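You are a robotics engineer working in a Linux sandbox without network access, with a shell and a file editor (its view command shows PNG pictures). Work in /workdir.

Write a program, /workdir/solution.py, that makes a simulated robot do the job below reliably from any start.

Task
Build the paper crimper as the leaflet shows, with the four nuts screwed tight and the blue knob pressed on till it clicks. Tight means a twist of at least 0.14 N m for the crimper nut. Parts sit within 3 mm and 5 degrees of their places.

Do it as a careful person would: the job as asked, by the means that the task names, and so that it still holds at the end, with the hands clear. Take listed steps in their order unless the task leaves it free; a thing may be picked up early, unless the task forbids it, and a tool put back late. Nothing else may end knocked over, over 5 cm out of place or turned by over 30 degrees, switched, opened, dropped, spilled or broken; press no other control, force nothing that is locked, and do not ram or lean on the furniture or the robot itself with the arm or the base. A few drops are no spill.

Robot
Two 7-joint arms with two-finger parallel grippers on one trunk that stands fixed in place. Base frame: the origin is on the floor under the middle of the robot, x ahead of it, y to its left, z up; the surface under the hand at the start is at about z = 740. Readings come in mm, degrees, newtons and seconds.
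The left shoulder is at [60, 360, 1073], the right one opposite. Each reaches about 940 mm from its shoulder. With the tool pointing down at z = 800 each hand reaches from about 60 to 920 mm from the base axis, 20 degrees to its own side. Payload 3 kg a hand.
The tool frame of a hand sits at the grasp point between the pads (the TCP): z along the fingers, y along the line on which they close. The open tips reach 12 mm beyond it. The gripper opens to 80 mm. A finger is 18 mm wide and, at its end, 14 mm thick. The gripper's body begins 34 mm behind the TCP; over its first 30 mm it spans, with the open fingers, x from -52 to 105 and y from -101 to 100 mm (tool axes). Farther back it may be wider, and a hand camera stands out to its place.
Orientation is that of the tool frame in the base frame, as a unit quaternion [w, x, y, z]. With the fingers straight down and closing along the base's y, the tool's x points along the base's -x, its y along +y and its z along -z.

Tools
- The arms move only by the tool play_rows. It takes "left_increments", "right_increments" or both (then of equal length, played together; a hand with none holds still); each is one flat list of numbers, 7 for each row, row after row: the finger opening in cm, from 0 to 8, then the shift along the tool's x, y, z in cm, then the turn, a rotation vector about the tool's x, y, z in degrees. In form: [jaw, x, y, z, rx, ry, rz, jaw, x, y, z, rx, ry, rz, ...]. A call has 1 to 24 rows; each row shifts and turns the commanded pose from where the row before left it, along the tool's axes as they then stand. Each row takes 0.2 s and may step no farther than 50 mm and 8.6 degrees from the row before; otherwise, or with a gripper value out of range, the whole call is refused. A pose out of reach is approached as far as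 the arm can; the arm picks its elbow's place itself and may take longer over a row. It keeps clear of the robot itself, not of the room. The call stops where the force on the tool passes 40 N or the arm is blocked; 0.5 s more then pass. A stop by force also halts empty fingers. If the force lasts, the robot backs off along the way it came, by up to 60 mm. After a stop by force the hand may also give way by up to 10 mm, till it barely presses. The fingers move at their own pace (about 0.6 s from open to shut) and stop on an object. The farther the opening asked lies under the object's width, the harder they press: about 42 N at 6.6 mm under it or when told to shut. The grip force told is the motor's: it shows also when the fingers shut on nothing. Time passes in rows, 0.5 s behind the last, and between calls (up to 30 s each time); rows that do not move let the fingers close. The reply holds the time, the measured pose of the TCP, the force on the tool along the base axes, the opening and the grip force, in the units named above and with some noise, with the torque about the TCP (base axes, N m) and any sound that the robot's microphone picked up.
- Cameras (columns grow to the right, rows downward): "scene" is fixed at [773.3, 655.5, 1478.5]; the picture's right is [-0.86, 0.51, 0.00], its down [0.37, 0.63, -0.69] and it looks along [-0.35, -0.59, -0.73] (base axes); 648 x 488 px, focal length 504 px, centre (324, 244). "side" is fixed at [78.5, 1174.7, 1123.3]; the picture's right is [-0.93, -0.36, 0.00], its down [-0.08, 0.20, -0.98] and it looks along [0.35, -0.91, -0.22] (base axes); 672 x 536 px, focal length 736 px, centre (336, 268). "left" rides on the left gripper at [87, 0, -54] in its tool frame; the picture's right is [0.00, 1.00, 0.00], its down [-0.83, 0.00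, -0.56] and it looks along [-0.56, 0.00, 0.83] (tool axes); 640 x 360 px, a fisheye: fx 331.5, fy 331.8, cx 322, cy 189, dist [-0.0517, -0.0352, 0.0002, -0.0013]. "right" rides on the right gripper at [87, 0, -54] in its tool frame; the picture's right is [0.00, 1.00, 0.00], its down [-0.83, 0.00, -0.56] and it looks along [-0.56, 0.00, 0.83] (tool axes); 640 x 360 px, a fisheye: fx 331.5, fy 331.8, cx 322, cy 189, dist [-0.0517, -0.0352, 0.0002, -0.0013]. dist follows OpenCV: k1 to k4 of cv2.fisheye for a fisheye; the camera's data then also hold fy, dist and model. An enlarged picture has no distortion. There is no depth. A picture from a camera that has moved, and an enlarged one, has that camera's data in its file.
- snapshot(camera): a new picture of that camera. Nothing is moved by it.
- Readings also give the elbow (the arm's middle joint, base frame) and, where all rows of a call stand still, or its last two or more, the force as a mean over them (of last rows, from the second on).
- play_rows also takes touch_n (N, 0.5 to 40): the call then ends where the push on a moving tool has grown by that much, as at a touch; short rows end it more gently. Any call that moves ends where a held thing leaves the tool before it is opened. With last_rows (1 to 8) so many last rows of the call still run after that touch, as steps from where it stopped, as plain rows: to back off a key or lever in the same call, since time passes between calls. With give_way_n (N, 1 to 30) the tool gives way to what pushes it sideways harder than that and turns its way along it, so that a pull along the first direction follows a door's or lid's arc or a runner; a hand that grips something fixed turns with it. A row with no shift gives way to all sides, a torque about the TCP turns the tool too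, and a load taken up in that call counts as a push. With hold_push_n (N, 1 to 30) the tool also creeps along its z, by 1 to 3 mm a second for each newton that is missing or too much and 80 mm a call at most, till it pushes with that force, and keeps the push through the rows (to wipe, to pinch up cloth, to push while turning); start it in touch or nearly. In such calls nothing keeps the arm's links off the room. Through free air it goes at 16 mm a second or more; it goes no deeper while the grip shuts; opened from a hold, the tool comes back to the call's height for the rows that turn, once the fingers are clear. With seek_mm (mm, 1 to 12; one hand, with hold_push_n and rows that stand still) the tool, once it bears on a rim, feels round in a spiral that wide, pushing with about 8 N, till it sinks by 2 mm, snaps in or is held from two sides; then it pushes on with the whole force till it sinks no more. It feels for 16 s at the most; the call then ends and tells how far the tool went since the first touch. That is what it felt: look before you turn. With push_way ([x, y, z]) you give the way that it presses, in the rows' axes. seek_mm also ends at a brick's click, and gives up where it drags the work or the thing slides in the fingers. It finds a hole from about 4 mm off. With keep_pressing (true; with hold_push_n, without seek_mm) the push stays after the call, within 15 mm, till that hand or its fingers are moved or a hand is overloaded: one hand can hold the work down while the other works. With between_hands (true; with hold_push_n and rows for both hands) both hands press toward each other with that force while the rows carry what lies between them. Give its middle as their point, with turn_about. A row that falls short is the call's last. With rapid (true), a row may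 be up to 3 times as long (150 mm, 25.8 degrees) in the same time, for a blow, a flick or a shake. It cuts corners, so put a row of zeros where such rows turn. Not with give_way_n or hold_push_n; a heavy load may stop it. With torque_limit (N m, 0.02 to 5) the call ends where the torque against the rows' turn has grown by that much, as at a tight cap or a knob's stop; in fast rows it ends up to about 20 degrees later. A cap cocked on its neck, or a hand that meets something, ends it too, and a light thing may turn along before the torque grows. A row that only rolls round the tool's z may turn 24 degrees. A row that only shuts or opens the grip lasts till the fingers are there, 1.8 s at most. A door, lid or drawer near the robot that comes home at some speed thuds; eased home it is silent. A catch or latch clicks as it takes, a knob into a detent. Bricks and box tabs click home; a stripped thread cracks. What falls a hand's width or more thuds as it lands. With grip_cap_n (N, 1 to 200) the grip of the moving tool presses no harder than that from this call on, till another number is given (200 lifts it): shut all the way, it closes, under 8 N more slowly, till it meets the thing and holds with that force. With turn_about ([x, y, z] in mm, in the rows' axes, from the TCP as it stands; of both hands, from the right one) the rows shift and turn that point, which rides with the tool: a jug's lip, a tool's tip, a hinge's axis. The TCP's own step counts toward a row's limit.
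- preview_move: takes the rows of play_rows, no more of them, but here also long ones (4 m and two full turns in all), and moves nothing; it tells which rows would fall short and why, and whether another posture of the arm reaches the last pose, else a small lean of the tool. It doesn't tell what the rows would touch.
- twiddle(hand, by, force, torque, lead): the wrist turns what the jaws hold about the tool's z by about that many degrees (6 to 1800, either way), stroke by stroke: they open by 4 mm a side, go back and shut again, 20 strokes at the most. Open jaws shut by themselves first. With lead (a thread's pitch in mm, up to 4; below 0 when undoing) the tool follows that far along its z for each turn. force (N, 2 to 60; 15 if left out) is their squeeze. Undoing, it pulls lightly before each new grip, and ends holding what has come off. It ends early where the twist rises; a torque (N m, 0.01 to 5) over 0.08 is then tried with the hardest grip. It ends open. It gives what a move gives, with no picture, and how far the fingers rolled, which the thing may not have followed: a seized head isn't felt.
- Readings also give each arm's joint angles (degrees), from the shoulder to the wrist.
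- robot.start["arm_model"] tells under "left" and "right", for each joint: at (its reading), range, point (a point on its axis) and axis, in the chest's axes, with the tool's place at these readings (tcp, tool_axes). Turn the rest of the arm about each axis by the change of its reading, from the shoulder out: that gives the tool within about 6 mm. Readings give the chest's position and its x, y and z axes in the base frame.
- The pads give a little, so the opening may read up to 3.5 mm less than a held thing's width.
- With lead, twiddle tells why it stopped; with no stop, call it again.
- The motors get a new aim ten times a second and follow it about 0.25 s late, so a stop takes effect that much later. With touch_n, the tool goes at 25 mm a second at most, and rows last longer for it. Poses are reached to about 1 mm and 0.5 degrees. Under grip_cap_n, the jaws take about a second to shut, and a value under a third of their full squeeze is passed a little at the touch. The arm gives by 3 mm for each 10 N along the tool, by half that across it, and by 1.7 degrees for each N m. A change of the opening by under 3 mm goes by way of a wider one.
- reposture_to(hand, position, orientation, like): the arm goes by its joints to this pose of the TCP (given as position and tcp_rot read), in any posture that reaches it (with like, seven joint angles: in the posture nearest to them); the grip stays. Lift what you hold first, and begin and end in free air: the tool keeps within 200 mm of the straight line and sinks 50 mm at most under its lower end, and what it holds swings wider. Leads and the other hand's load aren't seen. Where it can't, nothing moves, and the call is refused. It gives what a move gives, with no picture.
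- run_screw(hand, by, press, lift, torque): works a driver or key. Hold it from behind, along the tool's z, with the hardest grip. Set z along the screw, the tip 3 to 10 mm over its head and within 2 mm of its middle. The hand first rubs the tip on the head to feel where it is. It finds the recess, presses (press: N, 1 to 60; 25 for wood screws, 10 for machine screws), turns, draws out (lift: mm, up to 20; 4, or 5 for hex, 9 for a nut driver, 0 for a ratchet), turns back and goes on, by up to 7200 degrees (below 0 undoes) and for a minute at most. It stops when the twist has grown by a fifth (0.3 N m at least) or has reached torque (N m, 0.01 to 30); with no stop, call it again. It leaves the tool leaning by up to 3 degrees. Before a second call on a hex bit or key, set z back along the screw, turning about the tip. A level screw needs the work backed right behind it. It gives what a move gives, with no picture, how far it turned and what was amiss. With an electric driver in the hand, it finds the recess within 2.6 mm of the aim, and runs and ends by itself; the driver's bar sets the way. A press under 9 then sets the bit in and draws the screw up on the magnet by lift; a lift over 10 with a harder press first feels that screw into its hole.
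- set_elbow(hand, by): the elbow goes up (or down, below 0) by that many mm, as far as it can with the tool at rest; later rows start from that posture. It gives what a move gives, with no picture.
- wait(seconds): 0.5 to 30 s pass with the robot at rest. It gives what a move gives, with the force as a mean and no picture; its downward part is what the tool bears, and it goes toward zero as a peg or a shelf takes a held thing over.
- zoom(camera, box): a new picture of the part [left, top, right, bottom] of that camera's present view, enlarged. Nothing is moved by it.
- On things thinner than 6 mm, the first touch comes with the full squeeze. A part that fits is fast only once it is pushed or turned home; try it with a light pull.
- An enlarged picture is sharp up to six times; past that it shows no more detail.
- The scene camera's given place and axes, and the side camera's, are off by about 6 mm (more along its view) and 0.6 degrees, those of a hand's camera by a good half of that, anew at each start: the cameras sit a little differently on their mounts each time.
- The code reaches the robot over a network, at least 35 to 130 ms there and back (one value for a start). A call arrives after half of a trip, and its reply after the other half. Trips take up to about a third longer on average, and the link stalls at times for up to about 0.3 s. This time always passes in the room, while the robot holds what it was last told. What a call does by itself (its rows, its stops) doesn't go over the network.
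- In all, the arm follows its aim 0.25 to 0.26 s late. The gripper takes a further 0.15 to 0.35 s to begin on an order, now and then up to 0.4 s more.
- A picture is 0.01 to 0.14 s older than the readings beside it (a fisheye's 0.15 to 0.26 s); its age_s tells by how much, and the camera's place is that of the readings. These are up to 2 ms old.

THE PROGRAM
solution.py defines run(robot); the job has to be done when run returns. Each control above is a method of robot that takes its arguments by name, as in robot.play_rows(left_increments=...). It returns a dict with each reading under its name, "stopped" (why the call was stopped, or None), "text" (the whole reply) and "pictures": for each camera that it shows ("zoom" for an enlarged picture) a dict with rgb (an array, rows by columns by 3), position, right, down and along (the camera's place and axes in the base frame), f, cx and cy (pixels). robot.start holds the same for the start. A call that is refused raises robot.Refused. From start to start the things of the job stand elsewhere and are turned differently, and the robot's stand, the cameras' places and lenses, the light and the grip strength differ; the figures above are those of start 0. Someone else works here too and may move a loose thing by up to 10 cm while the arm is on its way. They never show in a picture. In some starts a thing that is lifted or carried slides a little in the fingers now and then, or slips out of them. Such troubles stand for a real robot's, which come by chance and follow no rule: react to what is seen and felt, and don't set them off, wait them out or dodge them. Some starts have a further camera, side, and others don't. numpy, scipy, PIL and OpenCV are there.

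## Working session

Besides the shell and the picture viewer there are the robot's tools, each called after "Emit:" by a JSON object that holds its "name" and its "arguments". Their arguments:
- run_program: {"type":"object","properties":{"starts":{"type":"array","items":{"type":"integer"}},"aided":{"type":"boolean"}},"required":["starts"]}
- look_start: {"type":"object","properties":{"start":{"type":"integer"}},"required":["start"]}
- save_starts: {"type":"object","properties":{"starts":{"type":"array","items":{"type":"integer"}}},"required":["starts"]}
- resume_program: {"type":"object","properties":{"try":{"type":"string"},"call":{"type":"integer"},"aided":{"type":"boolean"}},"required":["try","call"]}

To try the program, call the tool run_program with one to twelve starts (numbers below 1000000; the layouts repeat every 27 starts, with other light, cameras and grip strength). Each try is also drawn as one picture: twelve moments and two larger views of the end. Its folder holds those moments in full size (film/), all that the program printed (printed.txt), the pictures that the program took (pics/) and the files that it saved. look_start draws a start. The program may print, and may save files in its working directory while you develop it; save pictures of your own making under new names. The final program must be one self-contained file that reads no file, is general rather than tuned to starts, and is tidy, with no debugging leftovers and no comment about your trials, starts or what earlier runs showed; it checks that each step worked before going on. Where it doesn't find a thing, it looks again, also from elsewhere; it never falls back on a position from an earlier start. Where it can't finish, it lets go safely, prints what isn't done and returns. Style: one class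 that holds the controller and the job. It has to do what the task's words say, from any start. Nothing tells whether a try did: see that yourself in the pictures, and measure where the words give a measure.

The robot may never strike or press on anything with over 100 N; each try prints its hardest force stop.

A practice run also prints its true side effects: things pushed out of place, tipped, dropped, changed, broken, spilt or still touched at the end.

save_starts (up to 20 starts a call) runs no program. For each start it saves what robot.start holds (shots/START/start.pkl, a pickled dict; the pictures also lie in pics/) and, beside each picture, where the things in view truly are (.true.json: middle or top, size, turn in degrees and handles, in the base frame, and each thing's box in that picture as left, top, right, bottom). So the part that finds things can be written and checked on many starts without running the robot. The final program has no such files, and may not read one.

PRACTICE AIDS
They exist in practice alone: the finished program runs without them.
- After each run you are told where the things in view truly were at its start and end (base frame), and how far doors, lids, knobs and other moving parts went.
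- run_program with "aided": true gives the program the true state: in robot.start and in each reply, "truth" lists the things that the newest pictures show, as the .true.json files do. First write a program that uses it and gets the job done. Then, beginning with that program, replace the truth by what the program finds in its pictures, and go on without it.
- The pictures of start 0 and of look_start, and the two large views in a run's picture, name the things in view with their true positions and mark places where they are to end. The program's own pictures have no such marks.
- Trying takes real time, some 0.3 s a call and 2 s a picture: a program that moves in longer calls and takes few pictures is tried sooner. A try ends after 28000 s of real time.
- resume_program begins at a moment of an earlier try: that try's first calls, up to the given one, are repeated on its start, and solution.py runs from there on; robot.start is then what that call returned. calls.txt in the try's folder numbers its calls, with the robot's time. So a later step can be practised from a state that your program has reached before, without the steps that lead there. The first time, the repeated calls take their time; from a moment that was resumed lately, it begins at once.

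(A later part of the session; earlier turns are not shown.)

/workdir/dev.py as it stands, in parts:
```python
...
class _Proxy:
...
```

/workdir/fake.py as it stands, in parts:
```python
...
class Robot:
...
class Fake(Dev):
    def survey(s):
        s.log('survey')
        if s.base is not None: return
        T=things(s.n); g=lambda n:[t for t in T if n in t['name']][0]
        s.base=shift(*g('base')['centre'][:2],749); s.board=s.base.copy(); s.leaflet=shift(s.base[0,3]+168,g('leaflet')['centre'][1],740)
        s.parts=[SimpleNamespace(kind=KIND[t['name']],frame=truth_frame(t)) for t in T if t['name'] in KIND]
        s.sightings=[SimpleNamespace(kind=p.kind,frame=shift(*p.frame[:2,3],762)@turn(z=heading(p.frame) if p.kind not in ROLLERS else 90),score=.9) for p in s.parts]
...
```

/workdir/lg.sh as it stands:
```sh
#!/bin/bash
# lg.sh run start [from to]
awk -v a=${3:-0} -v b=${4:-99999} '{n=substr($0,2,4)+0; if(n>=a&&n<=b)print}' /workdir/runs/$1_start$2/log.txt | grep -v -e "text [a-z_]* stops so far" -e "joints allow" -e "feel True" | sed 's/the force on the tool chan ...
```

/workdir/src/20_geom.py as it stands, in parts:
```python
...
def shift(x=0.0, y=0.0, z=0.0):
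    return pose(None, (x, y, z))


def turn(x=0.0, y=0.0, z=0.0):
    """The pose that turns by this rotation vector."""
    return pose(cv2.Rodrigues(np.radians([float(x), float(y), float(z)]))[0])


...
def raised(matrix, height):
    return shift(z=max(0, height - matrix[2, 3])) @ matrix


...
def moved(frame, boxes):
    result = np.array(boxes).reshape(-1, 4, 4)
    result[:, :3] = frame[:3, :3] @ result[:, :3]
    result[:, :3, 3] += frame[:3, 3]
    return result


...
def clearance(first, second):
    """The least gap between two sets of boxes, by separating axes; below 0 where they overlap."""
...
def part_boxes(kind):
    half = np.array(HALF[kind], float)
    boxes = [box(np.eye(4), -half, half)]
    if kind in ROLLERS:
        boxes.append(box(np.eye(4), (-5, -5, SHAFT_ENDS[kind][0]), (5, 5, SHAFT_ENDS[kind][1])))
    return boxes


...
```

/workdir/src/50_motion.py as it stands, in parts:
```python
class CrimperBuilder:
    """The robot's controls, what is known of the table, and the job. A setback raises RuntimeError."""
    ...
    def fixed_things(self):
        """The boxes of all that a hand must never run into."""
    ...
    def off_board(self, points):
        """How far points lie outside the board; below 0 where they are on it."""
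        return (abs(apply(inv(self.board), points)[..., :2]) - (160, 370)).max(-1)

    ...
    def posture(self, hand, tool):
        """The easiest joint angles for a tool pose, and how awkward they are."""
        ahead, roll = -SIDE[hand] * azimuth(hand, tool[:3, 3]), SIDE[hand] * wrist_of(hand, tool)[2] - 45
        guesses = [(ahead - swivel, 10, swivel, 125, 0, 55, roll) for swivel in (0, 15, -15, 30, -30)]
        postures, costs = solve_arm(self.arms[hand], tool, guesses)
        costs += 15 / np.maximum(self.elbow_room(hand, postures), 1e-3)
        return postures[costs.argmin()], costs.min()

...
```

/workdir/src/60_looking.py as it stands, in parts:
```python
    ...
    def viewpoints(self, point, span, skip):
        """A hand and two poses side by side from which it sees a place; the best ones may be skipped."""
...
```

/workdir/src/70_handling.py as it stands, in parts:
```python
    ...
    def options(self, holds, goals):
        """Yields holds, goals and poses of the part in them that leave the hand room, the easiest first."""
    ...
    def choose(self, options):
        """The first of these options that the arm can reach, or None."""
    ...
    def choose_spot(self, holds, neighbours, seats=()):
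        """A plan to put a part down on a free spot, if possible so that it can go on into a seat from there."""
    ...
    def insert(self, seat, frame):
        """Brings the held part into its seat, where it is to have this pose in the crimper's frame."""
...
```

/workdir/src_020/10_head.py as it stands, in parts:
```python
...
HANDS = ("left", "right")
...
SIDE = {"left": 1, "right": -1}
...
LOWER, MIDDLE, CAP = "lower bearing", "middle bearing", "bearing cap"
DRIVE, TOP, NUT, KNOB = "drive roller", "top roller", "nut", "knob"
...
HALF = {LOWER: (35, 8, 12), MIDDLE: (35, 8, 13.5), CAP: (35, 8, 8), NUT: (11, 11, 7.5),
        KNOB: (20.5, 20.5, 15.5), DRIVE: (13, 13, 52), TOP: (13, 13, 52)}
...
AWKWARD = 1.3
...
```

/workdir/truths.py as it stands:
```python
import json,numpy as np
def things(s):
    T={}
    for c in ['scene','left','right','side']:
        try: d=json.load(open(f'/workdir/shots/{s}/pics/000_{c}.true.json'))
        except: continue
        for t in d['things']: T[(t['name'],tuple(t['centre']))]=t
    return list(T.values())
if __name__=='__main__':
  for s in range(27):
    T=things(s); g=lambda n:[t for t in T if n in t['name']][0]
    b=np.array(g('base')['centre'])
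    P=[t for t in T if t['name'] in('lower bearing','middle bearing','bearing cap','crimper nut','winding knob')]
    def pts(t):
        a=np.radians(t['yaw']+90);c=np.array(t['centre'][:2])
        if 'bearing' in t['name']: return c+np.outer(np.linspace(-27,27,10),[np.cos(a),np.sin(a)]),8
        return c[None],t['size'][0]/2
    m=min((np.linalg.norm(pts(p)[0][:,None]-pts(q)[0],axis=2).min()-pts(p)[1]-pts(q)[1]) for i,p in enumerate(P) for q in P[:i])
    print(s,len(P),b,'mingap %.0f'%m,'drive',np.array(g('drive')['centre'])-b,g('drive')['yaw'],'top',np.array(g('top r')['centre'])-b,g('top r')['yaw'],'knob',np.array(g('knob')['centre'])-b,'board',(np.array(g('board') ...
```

Emit:
{"name": "run_program", "arguments": {"starts": [44,58,63,65,68,70,73,74,77,79,80,76], "aided": true}}

```text
start 44: the program ran to its end; ended at 1760 s after 999 calls; force stops 0; side effects: none; picture: runs/020_start44/film.png
truly, at the start (base frame, mm): lower bearing middle [455.0, 67.0, 761.0], turned -57.0 degrees; lower bearing middle [716.0, 366.0, 757.0], turned -164.0 degrees; drive roller middle [488.0, -278.0, 768.0], turned -178.0 degrees; middle bearing middle [756.0, 285.0, 762.0], turned 3.0 degrees; middle bearing middle [449.0, 333.0, 762.0], turned 115.0 degrees; top roller middle [558.0, -265.0, 768.0], turned -179.0 degrees; bearing cap middle [446.0, 210.0, 757.0], turned 164.0 degrees; bearing cap middle [535.0, 148.0, 757.0], turned 98.0 degrees; crimper nut middle [565.0, 85.0, 756.0], turned 46.0 degrees; crimper nut middle [573.0, 260.0, 756.0], turned -177.0 degrees; crimper nut middle [717.0, 192.0, 756.0], turned 154.0 degrees; crimper nut middle [513.0, 33.0, 756.0], turned 6.0 degrees; winding knob middle [701.0, 1.0, 764.0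], turned 48.0 degrees; crimper base middle [598.0, -30.0, 798.0], turned -90.0 degrees; paper crimper board middle [598.0, -30.0, 755.0], turned -90.0 degrees
truly, at the end (base frame, mm): lower bearing middle [599.0, -90.0, 775.0], turned -89.0 degrees; lower bearing middle [596.0, 34.0, 775.0], turned -89.0 degrees; drive roller middle [598.0, -40.0, 787.0], turned -167.0 degrees; middle bearing middle [599.0, -91.0, 800.0], turned 91.0 degrees; middle bearing middle [597.0, 34.0, 800.0], turned 91.0 degrees; top roller middle [598.0, -28.0, 814.0], turned -180.0 degrees; bearing cap middle [598.0, -90.0, 822.0], turned 91.0 degrees; bearing cap middle [597.0, 34.0, 822.0], turned 91.0 degrees; crimper nut middle [621.0, 34.0, 838.0], turned 54.0 degrees; crimper nut middle [623.0, -90.0, 838.0], turned 8.0 degrees; crimper nut middle [573.0, -91.0, 838.0], turned 141.0 degrees; crimper nut middle [571.0, 33.0, 838.0], turned -54.0 degrees; winding knob middle [600.0, -129.0, 787.0], turned 1.0 degrees
The paper crimper is built.
setbacks 1 done 13 t 1759.5

start 58: the program ran to its end; ended at 1684 s after 930 calls; force stops 0; side effects: none; picture: runs/020_start58/film.png
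truly, at the start (base frame, mm): lower bearing middle [529.0, 121.0, 761.0], turned 95.0 degrees; lower bearing middle [700.0, 218.0, 761.0], turned -34.0 degrees; drive roller middle [438.0, -328.0, 768.0], turned -177.0 degrees; middle bearing middle [442.0, 73.0, 762.0], turned -117.0 degrees; middle bearing middle [605.0, 277.0, 762.0], turned -80.0 degrees; top roller middle [508.0, -315.0, 768.0], turned -179.0 degrees; bearing cap middle [760.0, 310.0, 748.0], turned 101.0 degrees; bearing cap middle [669.0, 6.0, 757.0], turned -155.0 degrees; crimper nut middle [363.0, 125.0, 747.0], turned -67.0 degrees; crimper nut middle [504.0, 64.0, 756.0], turned -62.0 degrees; crimper nut middle [377.0, 5.0, 747.0], turned -14.0 degrees; crimper nut middle [526.0, 281.0, 756.0], turned -8.0 degrees; winding knob middle [627.0, -318.0, 764.0], turned 50.0 degrees; paper crimper leaflet middle [808.0, -80.0, 873.0], turned -90.0 degrees; crimper base middle [548.0, -80.0, 798.0], turned -90.0 degrees; paper crimper board middle [548.0, -80.0, 755.0], turned -90.0 degrees
truly, at the end (base frame, mm): lower bearing middle [546.0, -18.0, 775.0], turned 90.0 degrees; lower bearing middle [546.0, -143.0, 775.0], turned -90.0 degrees; drive roller middle [546.0, -93.0, 787.0], turned -29.0 degrees; middle bearing middle [546.0, -143.0, 800.0], turned 90.0 degrees; middle bearing middle [547.0, -19.0, 800.0], turned -90.0 degrees; top roller middle [547.0, -80.0, 814.0], turned 180.0 degrees; bearing cap middle [546.0, -143.0, 822.0], turned 90.0 degrees; bearing cap middle [547.0, -19.0, 822.0], turned -90.0 degrees; crimper nut middle [572.0, -142.0, 838.0], turned -157.0 degrees; crimper nut middle [572.0, -18.0, 838.0], turned -128.0 degrees; crimper nut middle [522.0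, -142.0, 838.0], turned 9.0 degrees; crimper nut middle [522.0, -18.0, 838.0], turned -38.0 degrees; winding knob middle [546.0, -182.0, 787.0], turned 180.0 degrees
The paper crimper is built.
setbacks 0 done 13 t 1684.1

start 63: the program ran to its end; ended at 1699 s after 967 calls; force stops 0; side effects: none; picture: runs/020_start63/film.png
truly, at the start (base frame, mm): lower bearing middle [465.0, 239.0, 752.0], turned 138.0 degrees; lower bearing middle [380.0, -107.0, 761.0], turned 179.0 degrees; drive roller middle [388.0, -428.0, 768.0], turned -177.0 degrees; middle bearing middle [384.0, -6.0, 762.0], turned -38.0 degrees; middle bearing middle [549.0, 99.0, 762.0], turned -78.0 degrees; top roller middle [458.0, -415.0, 768.0], turned -179.0 degrees; bearing cap middle [490.0, -2.0, 757.0], turned -103.0 degrees; bearing cap middle [394.0, 265.0, 748.0], turned 32.0 degrees; crimper nut middle [627.0, -141.0, 756.0], turned 150.0 degrees; crimper nut middle [326.0, 230.0, 747.0], turned -15.0 degrees; crimper nut middle [346.0, 141.0, 756.0], turned -88.0 degrees; crimper nut middle [393.0, 114.0, 756.0], turned -144.0 degrees; winding knob middle [511.0, -419.0, 764.0], turned -168.0 degrees; paper crimper leaflet middle [764.0, -210.0, 873.0], turned -92.0 degrees; crimper base middle [498.0, -180.0, 798.0], turned -90.0 degrees; paper crimper board middle [498.0, -180.0, 755.0], turned -90.0 degrees
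truly, at the end (base frame, mm): lower bearing middle [496.0, -118.0, 775.0], turned 90.0 degrees; lower bearing middle [496.0, -242.0, 775.0], turned -90.0 degrees; drive roller middle [496.0, -193.0, 787.0], turned -1.0 degrees; middle bearing middle [497.0, -242.0, 800.0], turned -90.0 degrees; middle bearing middle [496.0, -119.0, 800.0], turned -89.0 degrees; top roller middle [496.0, -180.0, 814.0], turned -179.0 degrees; bearing cap middle [496.0, -242.0, 822.0], turned 90.0 degrees; bearing cap middle [496.0, -119.0, 822.0], turned -89.0 degrees; crimper nut middle [471.0, -119.0, 838.0], turned -140.0 degrees; crimper nut middle [471.0, -243.0, 838.0], turned -150.0 degrees; crimper nut middle [521.0, -242.0, 838.0], turned -119.0 degrees; crimper nut middle [521.0, -118.0, 838.0], turned -143.0 degrees; winding knob middle [496.0, -282.0, 787.0], turned 0.0 degrees; crimper base middle [496.0, -180.0, 798.0], turned -90.0 degrees; paper crimper board middle [498.0, -179.0, 755.0], turned -90.0 degrees
The paper crimper is built.
setbacks 1 done 13 t 1699.0

start 65: the program ran to its end; ended at 1600 s after 908 calls; force stops 0; side effects: none; picture: runs/020_start65/film.png
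truly, at the start (base frame, mm): lower bearing middle [277.0, 40.0, 758.0], turned 31.0 degrees; lower bearing middle [370.0, 217.0, 761.0], turned -82.0 degrees; drive roller middle [338.0, -328.0, 768.0], turned -177.0 degrees; middle bearing middle [261.0, -111.0, 753.0], turned 172.0 degrees; middle bearing middle [357.0, -1.0, 762.0], turned 176.0 degrees; top roller middle [408.0, -315.0, 768.0], turned -179.0 degrees; bearing cap middle [304.0, 321.0, 748.0], turned 119.0 degrees; bearing cap middle [429.0, 329.0, 748.0], turned -132.0 degrees; crimper nut middle [579.0, 165.0, 756.0], turned 133.0 degrees; crimper nut middle [480.0, 201.0, 756.0], turned -69.0 degrees; crimper nut middle [531.0, -32.0, 756.0], turned 115.0 degrees; crimper nut middle [506.0, 388.0, 747.0], turned -164.0 degrees; winding knob middle [353.0, -202.0, 764.0], turned -162.0 degrees; paper crimper leaflet middle [708.0, -80.0, 873.0], turned -90.0 degrees; crimper base middle [448.0, -80.0, 798.0], turned -90.0 degrees; paper crimper board middle [448.0, -80.0, 755.0], turned -90.0 degrees
truly, at the end (base frame, mm): lower bearing middle [447.0, -17.0, 775.0], turned -91.0 degrees; lower bearing middle [446.0, -142.0, 775.0], turned 90.0 degrees; drive roller middle [447.0, -92.0, 787.0], turned -167.0 degrees; middle bearing middle [447.0, -141.0, 800.0], turned 90.0 degrees; middle bearing middle [448.0, -18.0, 800.0], turned 90.0 degrees; top roller middle [447.0, -79.0, 814.0], turned 180.0 degrees; bearing cap middle [447.0, -18.0, 822.0], turned 90.0 degrees; bearing cap middle [447.0, -141.0, 822.0], turned 90.0 degrees; crimper nut middle [472.0, -18.0, 838.0], turned 68.0 degrees; crimper nut middle [421.0, -141.0, 838.0], turned -80.0 degrees; crimper nut middle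 [422.0, -17.0, 838.0], turned -161.0 degrees; crimper nut middle [471.0, -142.0, 838.0], turned 111.0 degrees; winding knob middle [447.0, -181.0, 787.0], turned 0.0 degrees
The paper crimper is built.
setbacks 0 done 13 t 1600.4

start 68: the program ran to its end; ended at 2067 s after 1399 calls; force stops 0; side effects: none; picture: runs/020_start68/film.png
truly, at the start (base frame, mm): lower bearing middle [409.0, 112.0, 761.0], turned 27.0 degrees; lower bearing middle [563.0, -64.0, 761.0], turned -112.0 degrees; drive roller middle [338.0, -278.0, 768.0], turned -177.0 degrees; middle bearing middle [280.0, 93.0, 761.0], turned -62.0 degrees; middle bearing middle [299.0, 305.0, 762.0], turned 75.0 degrees; top roller middle [408.0, -265.0, 768.0], turned -179.0 degrees; bearing cap middle [297.0, 25.0, 757.0], turned -124.0 degrees; bearing cap middle [454.0, 362.0, 748.0], turned 73.0 degrees; crimper nut middle [542.0, 229.0, 756.0], turned -148.0 degrees; crimper nut middle [307.0, 417.0, 747.0], turned 114.0 degrees; crimper nut middle [267.0, 160.0, 747.0], turned 77.0 degrees; crimper nut middle [585.0, 85.0, 756.0], turned -8.0 degrees; winding knob middle [559.0, -261.0, 764.0], turned 164.0 degrees; paper crimper leaflet middle [716.0, -2.0, 873.0], turned -90.0 degrees; crimper base middle [448.0, -30.0, 798.0], turned -90.0 degrees; paper crimper board middle [448.0, -30.0, 755.0], turned -90.0 degrees
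truly, at the end (base frame, mm): lower bearing middle [446.0, 33.0, 775.0], turned 91.0 degrees; lower bearing middle [448.0, -91.0, 775.0], turned 90.0 degrees; drive roller middle [447.0, -42.0, 787.0], turned -177.0 degrees; middle bearing middle [446.0, 32.0, 800.0], turned -89.0 degrees; middle bearing middle [448.0, -91.0, 800.0], turned -90.0 degrees; top roller middle [447.0, -29.0, 814.0], turned 180.0 degrees; bearing cap middle [448.0, -92.0, 822.0], turned 91.0 degrees; bearing cap middle [447.0, 33.0, 822.0], turned 91.0 degrees; crimper nut middle [422.0, 33.0, 838.0], turned -167.0 degrees; crimper nut middle [307.0, 417.0, 747.0], turned 114.0 degrees; crimper nut middle [473.0, -91.0, 838.0], turned -17.0 degrees; crimper nut middle [472.0, 33.0, 838.0], turned -50.0 degrees; winding knob middle [559.0, -261.0, 764.0], turned 164.0 degrees
Stopped: no nut was found. Not done: nut, knob
setbacks 7 done 11 t 2067.2

start 70: the program ran to its end; ended at 1661 s after 1017 calls; force stops 0; side effects: none; picture: runs/020_start70/film.png
truly, at the start (base frame, mm): lower bearing middle [347.0, 389.0, 752.0], turned -82.0 degrees; lower bearing middle [598.0, 318.0, 761.0], turned -60.0 degrees; drive roller middle [338.0, -278.0, 768.0], turned -178.0 degrees; middle bearing middle [569.0, -11.0, 762.0], turned 16.0 degrees; middle bearing middle [273.0, 264.0, 753.0], turned -178.0 degrees; top roller middle [408.0, -265.0, 768.0], turned -179.0 degrees; bearing cap middle [429.0, 399.0, 748.0], turned 46.0 degrees; bearing cap middle [455.0, 292.0, 757.0], turned 32.0 degrees; crimper nut middle [475.0, 146.0, 756.0], turned -51.0 degrees; crimper nut middle [305.0, 140.0, 756.0], turned 113.0 degrees; crimper nut middle [368.0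, 294.0, 756.0], turned 137.0 degrees; crimper nut middle [565.0, 222.0, 756.0], turned 65.0 degrees; winding knob middle [275.0, -290.0, 755.0], turned 142.0 degrees; paper crimper leaflet middle [708.0, -30.0, 873.0], turned -90.0 degrees; crimper base middle [448.0, -30.0, 798.0], turned -90.0 degrees; paper crimper board middle [448.0, -30.0, 755.0], turned -90.0 degrees
truly, at the end (base frame, mm): lower bearing middle [446.0, -91.0, 775.0], turned 90.0 degrees; lower bearing middle [447.0, 34.0, 775.0], turned -91.0 degrees; drive roller middle [447.0, -41.0, 787.0], turned -170.0 degrees; middle bearing middle [447.0, 33.0, 800.0], turned 89.0 degrees; middle bearing middle [446.0, -91.0, 800.0], turned 90.0 degrees; top roller middle [447.0, -29.0, 814.0], turned -174.0 degrees; bearing cap middle [447.0, 32.0, 822.0], turned 89.0 degrees; bearing cap middle [446.0, -91.0, 822.0], turned -91.0 degrees; crimper nut middle [472.0, 32.0, 838.0], turned 8.0 degrees; crimper nut middle [471.0, -92.0, 838.0], turned 37.0 degrees; crimper nut middle [421.0, -91.0, 838.0], turned 113.0 degrees; crimper nut middle [422.0, 33.0, 838.0], turned 54.0 degrees; winding knob middle [446.0, -130.0, 787.0], turned 179.0 degrees
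The paper crimper is built.
setbacks 2 done 13 t 1661.1

start 73: the program ran to its end; ended at 1658 s after 914 calls; force stops 0; side effects: none; picture: runs/020_start73/film.png
truly, at the start (base frame, mm): lower bearing middle [675.0, -26.0, 761.0], turned -151.0 degrees; lower bearing middle [447.0, 210.0, 757.0], turned -130.0 degrees; drive roller middle [438.0, -428.0, 768.0], turned -177.0 degrees; middle bearing middle [720.0, 129.0, 760.0], turned 64.0 degrees; middle bearing middle [383.0, -98.0, 761.0], turned 140.0 degrees; top roller middle [508.0, -415.0, 768.0], turned -179.0 degrees; bearing cap middle [419.0, -186.0, 757.0], turned 164.0 degrees; bearing cap middle [585.0, 166.0, 757.0], turned 144.0 degrees; crimper nut middle [651.0, 114.0, 756.0], turned 85.0 degrees; crimper nut middle [584.0, -70.0, 756.0], turned -134.0 degrees; crimper nut middle [651.0, -146.0, 756.0], turned 60.0 degrees; crimper nut middle [475.0, -265.0, 756.0], turned 97.0 degrees; winding knob middle [657.0, -455.0, 764.0], turned 145.0 degrees; crimper base middle [548.0, -180.0, 798.0], turned -90.0 degrees; paper crimper board middle [548.0, -180.0, 755.0], turned -90.0 degrees; paper crimper leaflet middle [812.0, -181.0, 873.0], turned -91.0 degrees
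truly, at the end (base frame, mm): lower bearing middle [545.0, -244.0, 775.0], turned -90.0 degrees; lower bearing middle [545.0, -119.0, 775.0], turned -90.0 degrees; drive roller middle [545.0, -195.0, 787.0], turned -1.0 degrees; middle bearing middle [545.0, -120.0, 800.0], turned 90.0 degrees; middle bearing middle [545.0, -244.0, 800.0], turned 90.0 degrees; top roller middle [544.0, -182.0, 814.0], turned -147.0 degrees; bearing cap middle [545.0, -243.0, 822.0], turned 90.0 degrees; bearing cap middle [545.0, -120.0, 822.0], turned -90.0 degrees; crimper nut middle [570.0, -119.0, 838.0], turned 7.0 degrees; crimper nut middle [520.0, -243.0, 838.0], turned -174.0 degrees; crimper nut middle [520.0, -119.0, 838.0], turned 3.0 degrees; crimper nut middle [570.0, -243.0, 838.0], turned 7.0 degrees; winding knob middle [544.0, -283.0, 787.0], turned 0.0 degrees; crimper base middle [545.0, -181.0, 798.0], turned -90.0 degrees; paper crimper board middle [548.0, -180.0, 755.0], turned -90.0 degrees
The paper crimper is built.
setbacks 0 done 13 t 1658.2

start 74: the program ran to its end; ended at 1708 s after 1018 calls; force stops 0; side effects: none; picture: runs/020_start74/film.png
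truly, at the start (base frame, mm): lower bearing middle [326.0, -55.0, 758.0], turned 137.0 degrees; lower bearing middle [566.0, 158.0, 761.0], turned 118.0 degrees; drive roller middle [388.0, -328.0, 768.0], turned -177.0 degrees; middle bearing middle [354.0, 130.0, 762.0], turned -174.0 degrees; middle bearing middle [630.0, 347.0, 753.0], turned 48.0 degrees; top roller middle [458.0, -315.0, 768.0], turned -179.0 degrees; bearing cap middle [394.0, 269.0, 757.0], turned 75.0 degrees; bearing cap middle [322.0, 47.0, 748.0], turned 0.0 degrees; crimper nut middle [392.0, 52.0, 756.0], turned -177.0 degrees; crimper nut middle [404.0, 347.0, 747.0], turned -127.0 degrees; crimper nut middle [621.0, 221.0, 756.0], turned 26.0 degrees; crimper nut middle [351.0, 362.0, 747.0], turned -85.0 degrees; winding knob middle [339.0, -252.0, 764.0], turned -89.0 degrees; paper crimper leaflet middle [758.0, -80.0, 873.0], turned -90.0 degrees; crimper base middle [498.0, -80.0, 798.0], turned -90.0 degrees; paper crimper board middle [498.0, -80.0, 755.0], turned -90.0 degrees
truly, at the end (base frame, mm): lower bearing middle [496.0, -142.0, 775.0], turned 90.0 degrees; lower bearing middle [496.0, -18.0, 775.0], turned -90.0 degrees; drive roller middle [496.0, -92.0, 787.0], turned -169.0 degrees; middle bearing middle [496.0, -141.0, 800.0], turned 90.0 degrees; middle bearing middle [496.0, -18.0, 800.0], turned 90.0 degrees; top roller middle [496.0, -79.0, 814.0], turned -57.0 degrees; bearing cap middle [495.0, -141.0, 822.0], turned -90.0 degrees; bearing cap middle [496.0, -18.0, 822.0], turned -90.0 degrees; crimper nut middle [471.0, -18.0, 838.0], turned 129.0 degrees; crimper nut middle [471.0, -142.0, 838.0], turned 124.0 degrees; crimper nut middle [521.0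, -18.0, 838.0], turned 7.0 degrees; crimper nut middle [521.0, -142.0, 838.0], turned 94.0 degrees; winding knob middle [496.0, -181.0, 787.0], turned 0.0 degrees
The paper crimper is built.
setbacks 0 done 13 t 1708.4

start 77: the program ran to its end; ended at 1622 s after 979 calls; force stops 0; side effects: none; picture: runs/020_start77/film.png
truly, at the start (base frame, mm): lower bearing middle [569.0, 13.0, 761.0], turned 115.0 degrees; lower bearing middle [506.0, -207.0, 761.0], turned 158.0 degrees; drive roller middle [488.0, -378.0, 768.0], turned -177.0 degrees; middle bearing middle [604.0, 313.0, 753.0], turned -33.0 degrees; middle bearing middle [491.0, -68.0, 762.0], turned -91.0 degrees; top roller middle [558.0, -365.0, 768.0], turned -179.0 degrees; bearing cap middle [695.0, -129.0, 757.0], turned 61.0 degrees; bearing cap middle [718.0, 212.0, 757.0], turned 167.0 degrees; crimper nut middle [643.0, 235.0, 756.0], turned -13.0 degrees; crimper nut middle [450.0, 140.0, 756.0], turned -178.0 degrees; crimper nut middle [604.0, 85.0, 756.0], turned 36.0 degrees; crimper nut middle [695.0, 300.0, 747.0], turned -19.0 degrees; winding knob middle [624.0, -282.0, 764.0], turned 134.0 degrees; crimper base middle [598.0, -130.0, 798.0], turned -90.0 degrees; paper crimper board middle [598.0, -130.0, 755.0], turned -90.0 degrees; paper crimper leaflet middle [861.0, -77.0, 873.0], turned -90.0 degrees
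truly, at the end (base frame, mm): lower bearing middle [595.0, -67.0, 775.0], turned 91.0 degrees; lower bearing middle [596.0, -191.0, 775.0], turned 90.0 degrees; drive roller middle [596.0, -142.0, 787.0], turned -2.0 degrees; middle bearing middle [595.0, -68.0, 800.0], turned 91.0 degrees; middle bearing middle [596.0, -191.0, 800.0], turned -90.0 degrees; top roller middle [596.0, -130.0, 814.0], turned -177.0 degrees; bearing cap middle [596.0, -191.0, 822.0], turned 90.0 degrees; bearing cap middle [596.0, -68.0, 822.0], turned -90.0 degrees; crimper nut middle [620.0, -67.0, 838.0], turned -53.0 degrees; crimper nut middle [571.0, -191.0, 838.0], turned 166.0 degrees; crimper nut middle [570.0, -67.0, 838.0], turned 6.0 degrees; crimper nut middle [621.0, -191.0, 838.0], turned -2.0 degrees; winding knob middle [596.0, -230.0, 787.0], turned 0.0 degrees
The paper crimper is built.
setbacks 2 done 13 t 1621.9

start 79: the program ran to its end; ended at 1988 s after 1154 calls; force stops 0; side effects: none; picture: runs/020_start79/film.png
truly, at the start (base frame, mm): lower bearing middle [421.0, 177.0, 752.0], turned -167.0 degrees; lower bearing middle [739.0, 204.0, 761.0], turned 150.0 degrees; drive roller middle [488.0, -378.0, 768.0], turned -177.0 degrees; middle bearing middle [489.0, -151.0, 762.0], turned 154.0 degrees; middle bearing middle [532.0, 287.0, 753.0], turned -11.0 degrees; top roller middle [558.0, -365.0, 768.0], turned -179.0 degrees; bearing cap middle [422.0, 34.0, 753.0], turned 149.0 degrees; bearing cap middle [585.0, 91.0, 757.0], turned 113.0 degrees; crimper nut middle [490.0, -29.0, 756.0], turned -116.0 degrees; crimper nut middle [508.0, 78.0, 756.0], turned 60.0 degrees; crimper nut middle [755.0, 134.0,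 756.0], turned -126.0 degrees; crimper nut middle [603.0, 308.0, 747.0], turned -160.0 degrees; winding knob middle [726.0, -391.0, 764.0], turned -28.0 degrees; crimper base middle [598.0, -130.0, 798.0], turned -90.0 degrees; paper crimper board middle [598.0, -130.0, 755.0], turned -90.0 degrees
truly, at the end (base frame, mm): lower bearing middle [597.0, -67.0, 775.0], turned -90.0 degrees; lower bearing middle [597.0, -191.0, 775.0], turned -91.0 degrees; drive roller middle [597.0, -142.0, 787.0], turned -1.0 degrees; middle bearing middle [597.0, -191.0, 800.0], turned -89.0 degrees; middle bearing middle [597.0, -68.0, 800.0], turned 90.0 degrees; top roller middle [597.0, -129.0, 814.0], turned -180.0 degrees; bearing cap middle [597.0, -68.0, 822.0], turned 90.0 degrees; bearing cap middle [597.0, -191.0, 822.0], turned 90.0 degrees; crimper nut middle [572.0, -192.0, 838.0], turned -170.0 degrees; crimper nut middle [622.0, -191.0, 838.0], turned -51.0 degrees; crimper nut middle [572.0, -68.0, 838.0], turned -53.0 degrees; crimper nut middle [622.0, -67.0, 838.0], turned 82.0 degrees; winding knob middle [596.0, -230.0, 787.0], turned 180.0 degrees
The paper crimper is built.
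setbacks 4 done 13 t 1988.0

start 80: the program ran to its end; ended at 1827 s after 1048 calls; force stops 0; side effects: none; picture: runs/020_start80/film.png
truly, at the start (base frame, mm): lower bearing middle [449.0, 26.0, 761.0], turned -83.0 degrees; lower bearing middle [656.0, 186.0, 761.0], turned 115.0 degrees; drive roller middle [388.0, -378.0, 768.0], turned -177.0 degrees; middle bearing middle [598.0, -39.0, 762.0], turned 76.0 degrees; middle bearing middle [363.0, 278.0, 753.0], turned -90.0 degrees; top roller middle [458.0, -365.0, 768.0], turned -179.0 degrees; bearing cap middle [623.0, 104.0, 757.0], turned -33.0 degrees; bearing cap middle [368.0, -108.0, 757.0], turned -18.0 degrees; crimper nut middle [577.0, -153.0, 756.0], turned -157.0 degrees; crimper nut middle [389.0, 152.0, 756.0], turned -114.0 degrees; crimper nut middle [527.0, 198.0, 756.0], turned -135.0 degrees; crimper nut middle [386.0, -21.0, 756.0], turned 44.0 degrees; winding knob middle [557.0, -377.0, 764.0], turned 48.0 degrees; paper crimper leaflet middle [762.0, -109.0, 873.0], turned -91.0 degrees; crimper base middle [498.0, -130.0, 798.0], turned -90.0 degrees; paper crimper board middle [498.0, -130.0, 755.0], turned -90.0 degrees
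truly, at the end (base frame, mm): lower bearing middle [496.0, -68.0, 775.0], turned -91.0 degrees; lower bearing middle [495.0, -192.0, 775.0], turned 90.0 degrees; drive roller middle [495.0, -144.0, 787.0], turned -162.0 degrees; middle bearing middle [495.0, -193.0, 800.0], turned 90.0 degrees; middle bearing middle [496.0, -69.0, 800.0], turned 90.0 degrees; top roller middle [495.0, -130.0, 814.0], turned -2.0 degrees; bearing cap middle [496.0, -69.0, 822.0], turned -90.0 degrees; bearing cap middle [494.0, -192.0, 822.0], turned -90.0 degrees; crimper nut middle [520.0, -193.0, 838.0], turned 110.0 degrees; crimper nut middle [471.0, -69.0, 838.0], turned -65.0 degrees; crimper nut middle [470.0, -193.0, 838.0], turned 82.0 degrees; crimper nut middle [521.0, -69.0, 838.0], turned -9.0 degrees; winding knob middle [494.0, -232.0, 787.0], turned 179.0 degrees; crimper base middle [495.0, -131.0, 798.0], turned -90.0 degrees; paper crimper board middle [498.0, -130.0, 755.0], turned -90.0 degrees
The paper crimper is built.
setbacks 2 done 13 t 1827.1

start 76: the program ran to its end; ended at 1641 s after 908 calls; force stops 0; side effects: none; picture: runs/020_start76/film.png
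truly, at the start (base frame, mm): lower bearing middle [410.0, 61.0, 761.0], turned -34.0 degrees; lower bearing middle [499.0, 246.0, 760.0], turned -2.0 degrees; drive roller middle [388.0, -378.0, 768.0], turned -177.0 degrees; middle bearing middle [390.0, -99.0, 762.0], turned -154.0 degrees; middle bearing middle [591.0, 293.0, 753.0], turned 31.0 degrees; top roller middle [458.0, -365.0, 768.0], turned -179.0 degrees; bearing cap middle [652.0, 116.0, 757.0], turned -66.0 degrees; bearing cap middle [584.0, 16.0, 757.0], turned -111.0 degrees; crimper nut middle [456.0, 278.0, 747.0], turned 78.0 degrees; crimper nut middle [357.0, -16.0, 756.0], turned 138.0 degrees; crimper nut middle [612.0, -83.0, 756.0], turned 120.0 degrees; crimper nut middle [340.0, 167.0, 756.0], turned 9.0 degrees; winding knob middle [608.0, -278.0, 764.0], turned -44.0 degrees; crimper base middle [498.0, -130.0, 798.0], turned -90.0 degrees; paper crimper board middle [498.0, -130.0, 755.0], turned -90.0 degrees; paper crimper leaflet middle [758.0, -130.0, 873.0], turned -90.0 degrees
truly, at the end (base frame, mm): lower bearing middle [496.0, -194.0, 775.0], turned -90.0 degrees; lower bearing middle [497.0, -70.0, 775.0], turned 90.0 degrees; drive roller middle [497.0, -144.0, 787.0], turned -168.0 degrees; middle bearing middle [496.0, -194.0, 800.0], turned -90.0 degrees; middle bearing middle [497.0, -70.0, 800.0], turned 90.0 degrees; top roller middle [496.0, -132.0, 814.0], turned -137.0 degrees; bearing cap middle [497.0, -70.0, 822.0], turned -90.0 degrees; bearing cap middle [496.0, -193.0, 822.0], turned -90.0 degrees; crimper nut middle [471.0, -193.0, 838.0], turned 8.0 degrees; crimper nut middle [521.0, -194.0, 838.0], turned 98.0 degrees; crimper nut middle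 [521.0, -70.0, 838.0], turned -150.0 degrees; crimper nut middle [471.0, -69.0, 838.0], turned -20.0 degrees; winding knob middle [496.0, -232.0, 787.0], turned 179.0 degrees; crimper base middle [496.0, -132.0, 798.0], turned -90.0 degrees; paper crimper board middle [498.0, -130.0, 755.0], turned -90.0 degrees
The paper crimper is built.
setbacks 1 done 13 t 1640.7
```

```bash
cd /workdir; grep -H SETBACK runs/020_*/log.txt | cut -c10-140 | sed 's/log.txt//'; grep -e "sightings nut" -e "inspect nut" -e "choose none" runs/020_start68/log.txt | cut -c1-200 | head -50
```

```text
start44/:[ 677 1040.6] SETBACK the left hand was stopped on its way: stopped in row 9 (left hand): the held thing left the t
start63/:[ 505  546.5] SETBACK the right hand was stopped on its way: stopped in row 9 (right hand): the held thing left the
start68/:[ 870 1374.7] SETBACK no nut was found 
start68/:[ 947 1471.2] SETBACK no nut was found 
start68/:[1029 1578.0] SETBACK no nut was found 
start68/:[1134 1713.5] SETBACK no nut was found 
start68/:[1213 1813.5] SETBACK no nut was found 
start68/:[1317 1951.8] SETBACK no nut was found 
start68/:[1396 2052.9] SETBACK no nut was found 
start70/:[ 412  432.3] SETBACK the left hand was stopped on its way: stopped in row 10 (left hand): the held thing left the 
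start70/:[ 471  482.2] SETBACK the bearing cap is no longer where it was 
start76/:[ 666 1057.2] SETBACK the nut is not held as it should be 
start77/:[ 130  134.2] SETBACK the left hand was stopped on its way: stopped in row 6 (left hand): the held thing left the t
start77/:[ 433  449.2] SETBACK the left hand was stopped on its way: stopped in row 10 (left hand): the held thing left the 
start79/:[ 134  160.8] SETBACK the left hand was stopped on its way: stopped in row 9 (left hand): the held thing left the t
start79/:[ 163  194.0] SETBACK the lower bearing is not held as it should be 
start79/:[ 280  338.5] SETBACK the right hand was stopped on its way: stopped in row 7 (right hand): the held thing left the
start79/:[ 981 1618.3] SETBACK the left hand was stopped on its way: stopped in row 8 (left hand): the held thing left the t
start80/:[ 313  358.9] SETBACK the right hand was stopped on its way: stopped in row 10 (right hand): the held thing left th
start80/:[ 985 1741.2] SETBACK the knob is no longer where it was 
[  24   24.6]   sightings nut 587,85 1.00; 587,85 1.00; 547,229 0.98; 587,85 0.97; 271,153 0.83; 311,405 0.83; 583,85 0.70; 311,413 0.68; 579,85 0.67; 299,101 0.55; 259,81 0.55
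[ 529  574.4]  inspect nut [587.  85.] sc 1.00 -> [584.6  85.1 756.9] head 73.2 lean 0.4 | err [-0.4  0.1  0.9] tyaw -8.0 ttilt 0
[ 622  809.4]  inspect nut [543. 229.] sc 0.99 -> [541.9 229.1 756.5] head -71.2 lean 0.5 | err [-0.1  0.1  0.5] tyaw -148.0 ttilt 0
[ 707 1032.9]  inspect nut [263. 153.] sc 0.98 -> [266.8 160.3 747.7] head -23.8 lean 0.2 | err [-0.2  0.3  0.7] tyaw 77.0 ttilt 0
[ 793 1281.2]  inspect nut [303. 409.] sc 0.98 -> None
[ 796 1281.2]  inspect nut [303. 409.] sc 0.98 -> None
[ 820 1308.2]   sightings nut 
[ 846 1342.1]   sightings nut 
[ 870 1374.7]   sightings nut 
[ 897 1408.9]   sightings nut 
[ 922 1438.5]   sightings nut 
[ 947 1471.2]   sightings nut 
[ 974 1508.1]   sightings nut 
[1002 1543.5]   sightings nut 
[1029 1578.0]   sightings nut 
[1058 1613.1]   sightings nut 
[1084 1645.3]   sightings nut 
[1108 1678.8]   sightings nut 
[1134 1713.5]   sightings nut 
[1161 1747.6]   sightings nut 
[1185 1779.0]   sightings nut 
[1213 1813.5]   sightings nut 
[1239 1849.7]   sightings nut 
[1264 1885.9]   sightings nut 
[1291 1918.5]   sightings nut 
[1317 1951.8]   sightings nut 
[1342 1984.5]   sightings nut 
[1370 2019.9]   sightings nut 
[1396 2052.9]   sightings nut 
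```

```bash
cd /workdir && ./lg.sh 020 68 780 825; ls runs/020_start68/pics | grep png | awk -F_ '$1>=800 && $1<=880' | tr '\n' ' '; ls runs/020_start68/i07* runs/020_start68/i08*
```

```text
[ 790 1281.2] STEP fill nut cpu 98 wall 2644
[ 791 1281.2] preview right right hand would fall short: row 10 (row 10: the arm would meet the other arm; short by 34.0 mm and 0.0 degrees; no clear posture reaches the last pose from here; it does w
[ 792 1281.2] preview right right hand would fall short: row 9, 10 (row 9: the arm would meet the other arm; short by 40.0 mm and 8.0 degrees; no clear posture reaches the last pose from here; it does
[ 793 1281.2] preview right right hand would fall short: row 9 (row 9: the arm would meet the other arm; short by 5.0 mm and 3.0 degrees; another posture of the arm reaches the last pose)
[ 793 1281.2] inspect nut [303. 409.] sc 0.98 -> None
[ 794 1281.2] preview right right hand would fall short: row 10 (row 10: the arm would meet the other arm; short by 34.0 mm and 0.0 degrees; no clear posture reaches the last pose from here; it does w
[ 795 1281.2] preview right right hand would fall short: row 9, 10 (row 9: the arm would meet the other arm; short by 40.0 mm and 8.0 degrees; no clear posture reaches the last pose from here; it does
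[ 796 1281.2] preview right right hand would fall short: row 9 (row 9: the arm would meet the other arm; short by 5.0 mm and 3.0 degrees; another posture of the arm reaches the last pose)
[ 796 1281.2] inspect nut [303. 409.] sc 0.98 -> None
[ 796 1281.2] survey
[ 820 1308.2] surveyed base [447.2 -29. 749. ] head 0.6 lean 0.0 | err [ 0.2 -0. -0. ] tyaw -89.0 ttilt 0 board [448.1 -29.7 749. ] leaflet [613.7 -1.1 740. ]
[ 820 1308.2] sightings knob 563,-263 0.99; 563,-267 0.88
[ 820 1308.2] sightings nut 
[ 820 1308.2] survey
800_zoom.png 801_zoom.png 813_zoom.png 814_zoom.png 825_zoom.png 826_zoom.png 835_zoom.png 836_zoom.png 857_right.png 861_right.png 868_left.png 871_left.png 875_left.png 878_left.png runs/020_start68/i0707.pklls: cannot access 'runs/020_start68/i08*': No such file or directory
```

```bash
cd /workdir && cat fuzz.py; grep -h "preview" runs/0[12]?_*/log.txt | grep -c .; grep -h "preview" runs/0[12]?_*/log.txt | sed 's/.*(row [0-9]*: //; s/; short.*//' | sort | uniq -c; python - <<'EOF'
import sys,glob,numpy as np
sys.path.insert(0,'/workdir')
from truths import things
P=[]
for n in range(27):
    for t in things(n):
        if any(k in t['name'] for k in('bearing','nut','knob')): P.append(t['centre'][:2])
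P=np.array(P); print(len(P),P.min(0),P.max(0))
print(sorted([tuple(map(int,p)) for p in P if np.hypot(p[0]-60,abs(p[1])-360)<330]))
EOF
```

```text
"""Random lying poses of one kind: can it be brought into its seat?"""
import sys
from fake import *
import fake
kind={'knob':KNOB,'nut':NUT,'cap':CAP,'mid':MIDDLE,'low':LOWER,'top':TOP,'drive':DRIVE}[sys.argv[1]]
rng=np.random.default_rng(int(sys.argv[2])); N=int(sys.argv[3])
for k in range(N):
    n=int(rng.integers(27)); fake._LOG=open(f'/tmp/fake/fz_{sys.argv[1]}_{sys.argv[2]}_{k}.txt','w')
    d=Fake(fake._Proxy(Robot(n))); d.n=n; d.spots=0; d.survey(); d.level={h:749 for h in HANDS}
    d.base=d.base@shift(*rng.normal([-1.5,0,0],[1.5,1.5,0]))@turn(z=rng.normal(-.5,.5))
    step=[s for s in d.steps if s[0].kind==kind][0]
    for s in d.seats[:[x is step[-1] for x in d.seats].index(True)]:
        s.filled=s.done=True
        if s.kind==NUT: s.frame[2,3]=TIGHT_NUT_Z
    while True:
        tilt=rng.choice([0,0,56,90,180] if kind in (KNOB,NUT) else [90] if kind in ROLLERS else [0,90,180,270])
        if len(sys.argv)>4: tilt=int(sys.argv[4])
        p=rng.uniform([-170,-300],[140,300])*rng.choice([.55,1])
        f=d.board@shift(*p,0)@turn(z=rng.uniform(0,360))@turn(x=tilt)@turn(z=15*(kind==KNOB))
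        f=shift(z=749-lowest_point(kind,f))@f
        if clearance(moved(f,part_boxes(kind)),d.fixed_things()[2:])>3: break
    d.parts=[SimpleNamespace(kind=kind,frame=f)]
    d.sightings=[SimpleNamespace(kind=kind,frame=shift(*f[:2,3],762),score=.9)]
    t0=time.time(); res='ok'
    try: d.add_part(step)
    except RuntimeError as e: res=str(e)
    if res!='ok' or d.spots>1 or time.time()-t0>15: print(k,'layout',n,d.board[:2,3],'at',p,'tilt',tilt,'head',round(heading(f)),'axis az',round(np.degrees(np.arctan2(f[1,2],f[0,2]))),'spots',d.spots,res,f'{time.time()-t0:.0f}s',flush=True)
print('end',kind)
96
      1 joint 1, 2 at its end (1 is at the shoulder)
      6 joint 2, 4 at its end (1 is at the shoulder)
      1 joint 4 at its end (1 is at the shoulder)
     86 the arm would meet the other arm
      2 the arm would meet the robot's body
297 [ 249. -455.] [801. 467.]
[(249, 209), (255, 290), (256, 158), (261, -111), (267, 160), (270, 170), (273, 264), (275, -290), (289, 195), (299, 305), (305, 140), (305, 282), (305, 321), (307, 417), (309, 178), (311, 286), (312, 385), (326, 230), (339, -252), (347, 389), (350, 393), (351, 362), (357, 400), (358, 398), (363, 278), (365, 261), (368, 294), (373, 260), (375, 308), (383, 349)]
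```

```bash
cd /workdir && cat > cover.py <<'EOF'
import sys
from fake import *
import fake
fake._LOG=open('/tmp/fake/cover.txt','w')
n=int(sys.argv[1]); mode=sys.argv[2]
d=Fake(fake._Proxy(Robot(n))); d.n=n; d.spots=0; d.survey(); d.level={h:749 for h in HANDS}; d.sightings=[]
def reaches(hand,*stops):
    stops = raised(stops[0], 870), *stops
    if any(s[1,3]*SIDE[hand]<-300 for s in stops): return False
    return max(d.posture(hand,s)[1] for s in stops)<=AWKWARD
d.reaches=reaches
ys=range(560,-581,-40)
print('     '+''.join('%4d'%(y//10) for y in ys))
for x in range(int(d.leaflet[0,3])//40*40+40,150,-40):
    row=''
    for y in ys:
        p=np.array([x,y,762.])
        if mode=='view':
            h,_=d.viewpoints(p,29,0); h2,_=d.viewpoints(p,53,0)
            row+='  '+(h or '.')[0]+(h2 or '.')[0]
        else:
            out=''
            for kind in (NUT,LOWER):
                f=shift(x,y,(749 if d.off_board(p)<0 else 740)+HALF[kind][2])@turn(z=30)
                if clearance(moved(f,part_boxes(kind)),d.fixed_things()[2:])<3: out+='#'; continue
                seat=[s for s in d.seats if s.kind==kind][0]
                goals=[SimpleNamespace(frame=d.base@seat.frame,seat=seat,cost=0,neighbours=[])]
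                holds=d.holds(kind,f); plan=CrimperBuilder.choose(d,d.options(holds,goals))
                if plan: out+=plan[0].hand[0]; continue
                plan=d.choose_spot(holds,[],goals); out+=plan[0].hand[0].upper() if plan else '.'
            row+='  '+out
    print('%4d '%x+row,flush=True)
EOF
export OPENBLAS_NUM_THREADS=1; (timeout 550 python cover.py 14 view > /tmp/c1.txt & timeout 550 python cover.py 14 pick > /tmp/c2.txt; wait); cat /tmp/c1.txt /tmp/c2.txt
```

```text
       56  52  48  44  40  36  32  28  24  20  16  12   8   4   0  -4  -8 -12 -16 -20 -24 -28 -32 -36 -40 -44 -48 -52 -56
 640   ll  ll  ll  ll  ll  ll  ll  ll  ll  ll  ll  ll  ll  ll  ll  rr  rr  rr  rr  rr  rr  rr  rr  rr  rr  rr  rr  rr  rr
 600   ll  ll  ll  ll  ll  ll  ll  ll  ll  ll  ll  ll  ll  ll  lr  rr  rr  rr  rr  rr  rr  rr  rr  rr  rr  rr  rr  rr  rr
 560   ll  ll  ll  ll  ll  ll  ll  ll  ll  ll  ll  ll  ll  ll  ll  rr  rr  rr  rr  rr  rr  rr  rr  rr  rr  rr  rr  rr  rr
 520   ll  ll  ll  ll  ll  ll  ll  ll  ll  ll  ll  ll  ll  ll  ll  rr  rr  rr  rr  rr  rr  rr  rr  rr  rr  rr  rr  rr  rr
 480   ll  ll  ll  ll  ll  ll  ll  ll  ll  ll  ll  ll  ll  ll  rl  rr  ll  rr  rr  rr  rr  rr  rr  rr  rr  rr  rr  rr  rr
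 440   ll  ll  ll  ll  ll  ll  ll  ll  ll  ll  ll  ll  ll  ll  ll  rr  ll  rr  rr  rr  rr  rr  rr  rr  rr  rr  rr  rr  rr
 400   ll  ll  ll  ll  ll  ll  ll  ll  ll  ll  ll  ll  ll  ll  ll  rr  rr  rr  rr  rr  rr  rr  rr  rr  rr  rr  rr  rr  rr
 360   ll  ll  ll  ll  ll  ll  ll  ll  ll  ll  ll  ll  ll  ll  ll  rr  rr  rr  rr  rr  rr  rr  rr  rr  rr  rr  rr  ..  ..
 320   ll  ll  ll  ll  ll  ll  ll  ll  ll  ll  ll  ll  ll  ll  ll  rr  rr  rr  rr  rr  rr  rr  rr  rr  rr  rr  ..  ..  ..
 280   ll  ll  ..  ..  ..  ..  rr  rr  rr  ll  ll  ll  ll  ll  ll  rr  rr  rr  rr  rr  ll  ll  ll  ..  ..  ..  ..  ..  ..
 240   ll  ..  ..  ..  ..  ..  rr  rr  rr  rr  ll  ll  rr  rr  lr  ll  ll  rr  rr  ll  ll  ll  ll  ..  ..  ..  ..  ..  ..
 200   ..  ..  ..  ..  ..  ..  rr  rr  rr  rr  rr  rr  rr  rr  ll  ll  ll  ll  ll  ll  ll  ll  ll  ..  ..  ..  ..  ..  ..
 160   ..  ..  ..  ..  ..  ..  rr  rr  rr  rr  rr  rr  rr  rr  ll  ll  ll  ll  ll  ll  ll  ll  ll  ..  ..  ..  ..  ..  ..
       56  52  48  44  40  36  32  28  24  20  16  12   8   4   0  -4  -8 -12 -16 -20 -24 -28 -32 -36 -40 -44 -48 -52 -56
 640   ll  ll  ll  ll  ll  ll  ll  ll  .l  ##  ##  ##  ##  ##  ##  ##  ##  ##  ##  ##  ..  rr  rr  rr  rr  rr  rr  rr  rr
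 600   ll  ll  ll  ll  ll  ll  ll  ll  ll  ##  ##  ##  ##  ##  ##  ##  ##  ##  ##  ##  r#  rr  rr  rr  rr  rr  rr  rr  rr
 560   ll  ll  ll  ll  ll  ll  ll  ll  ll  l#  ll  ll  ll  lr  rr  rr  rr  rr  rr  rr  rr  rr  rr  rr  .r  rr  rr  rr  rr
 520   ll  ll  ll  ll  ll  ll  ll  ##  ##  ##  ll  ##  ll  r#  r#  r#  l#  rr  rr  rr  #r  rr  rr  rr  .r  rr  rr  rr  rr
 480   ll  ll  ll  ll  ll  ll  ll  ll  ll  ll  ll  ll  rl  ##  ##  ##  ##  ##  rr  rr  r#  rr  rr  rr  .r  rr  rr  rr  rr
 440   ll  ll  ll  ll  ll  ll  ll  ll  ll  ll  ll  ll  rr  ##  ##  ##  ##  ##  rl  ##  rr  rr  r#  rr  .r  rr  rr  rr  rr
 400   ll  ll  ll  ll  ll  ll  Ll  Ll  rr  rr  rr  rr  rr  ##  ##  ##  ##  ##  ll  ##  ll  Rr  ##  Rr  .r  rr  rr  rr  rr
 360   ll  ll  Ll  ll  ll  ll  ll  rr  rr  rr  rr  rl  rl  rl  lr  ll  ll  ll  ll  ##  ll  ll  ##  r.  .r  rr  Rr  Rr  rr
 320   ll  ll  ll  ll  Ll  Ll  Ll  rr  rr  rr  rr  rr  rr  rl  ll  ll  ll  ll  ll  ##  ll  ll  ##  R#  .r  rr  rr  rr  Rr
 280   ll  ll  Ll  Ll  Ll  Ll  .l  rr  rr  rr  rr  rr  rr  rr  ll  ll  ll  ll  ll  ll  ll  ll  .r  .r  rr  Rr  Rr  Rr  Rr
 240   ll  Ll  ll  Ll  Ll  Ll  Ll  rr  rr  rr  rr  rr  rr  rr  ll  ll  ll  ll  ll  ll  ll  ll  Rr  R.  Rr  Rr  rr  rr  .r
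```

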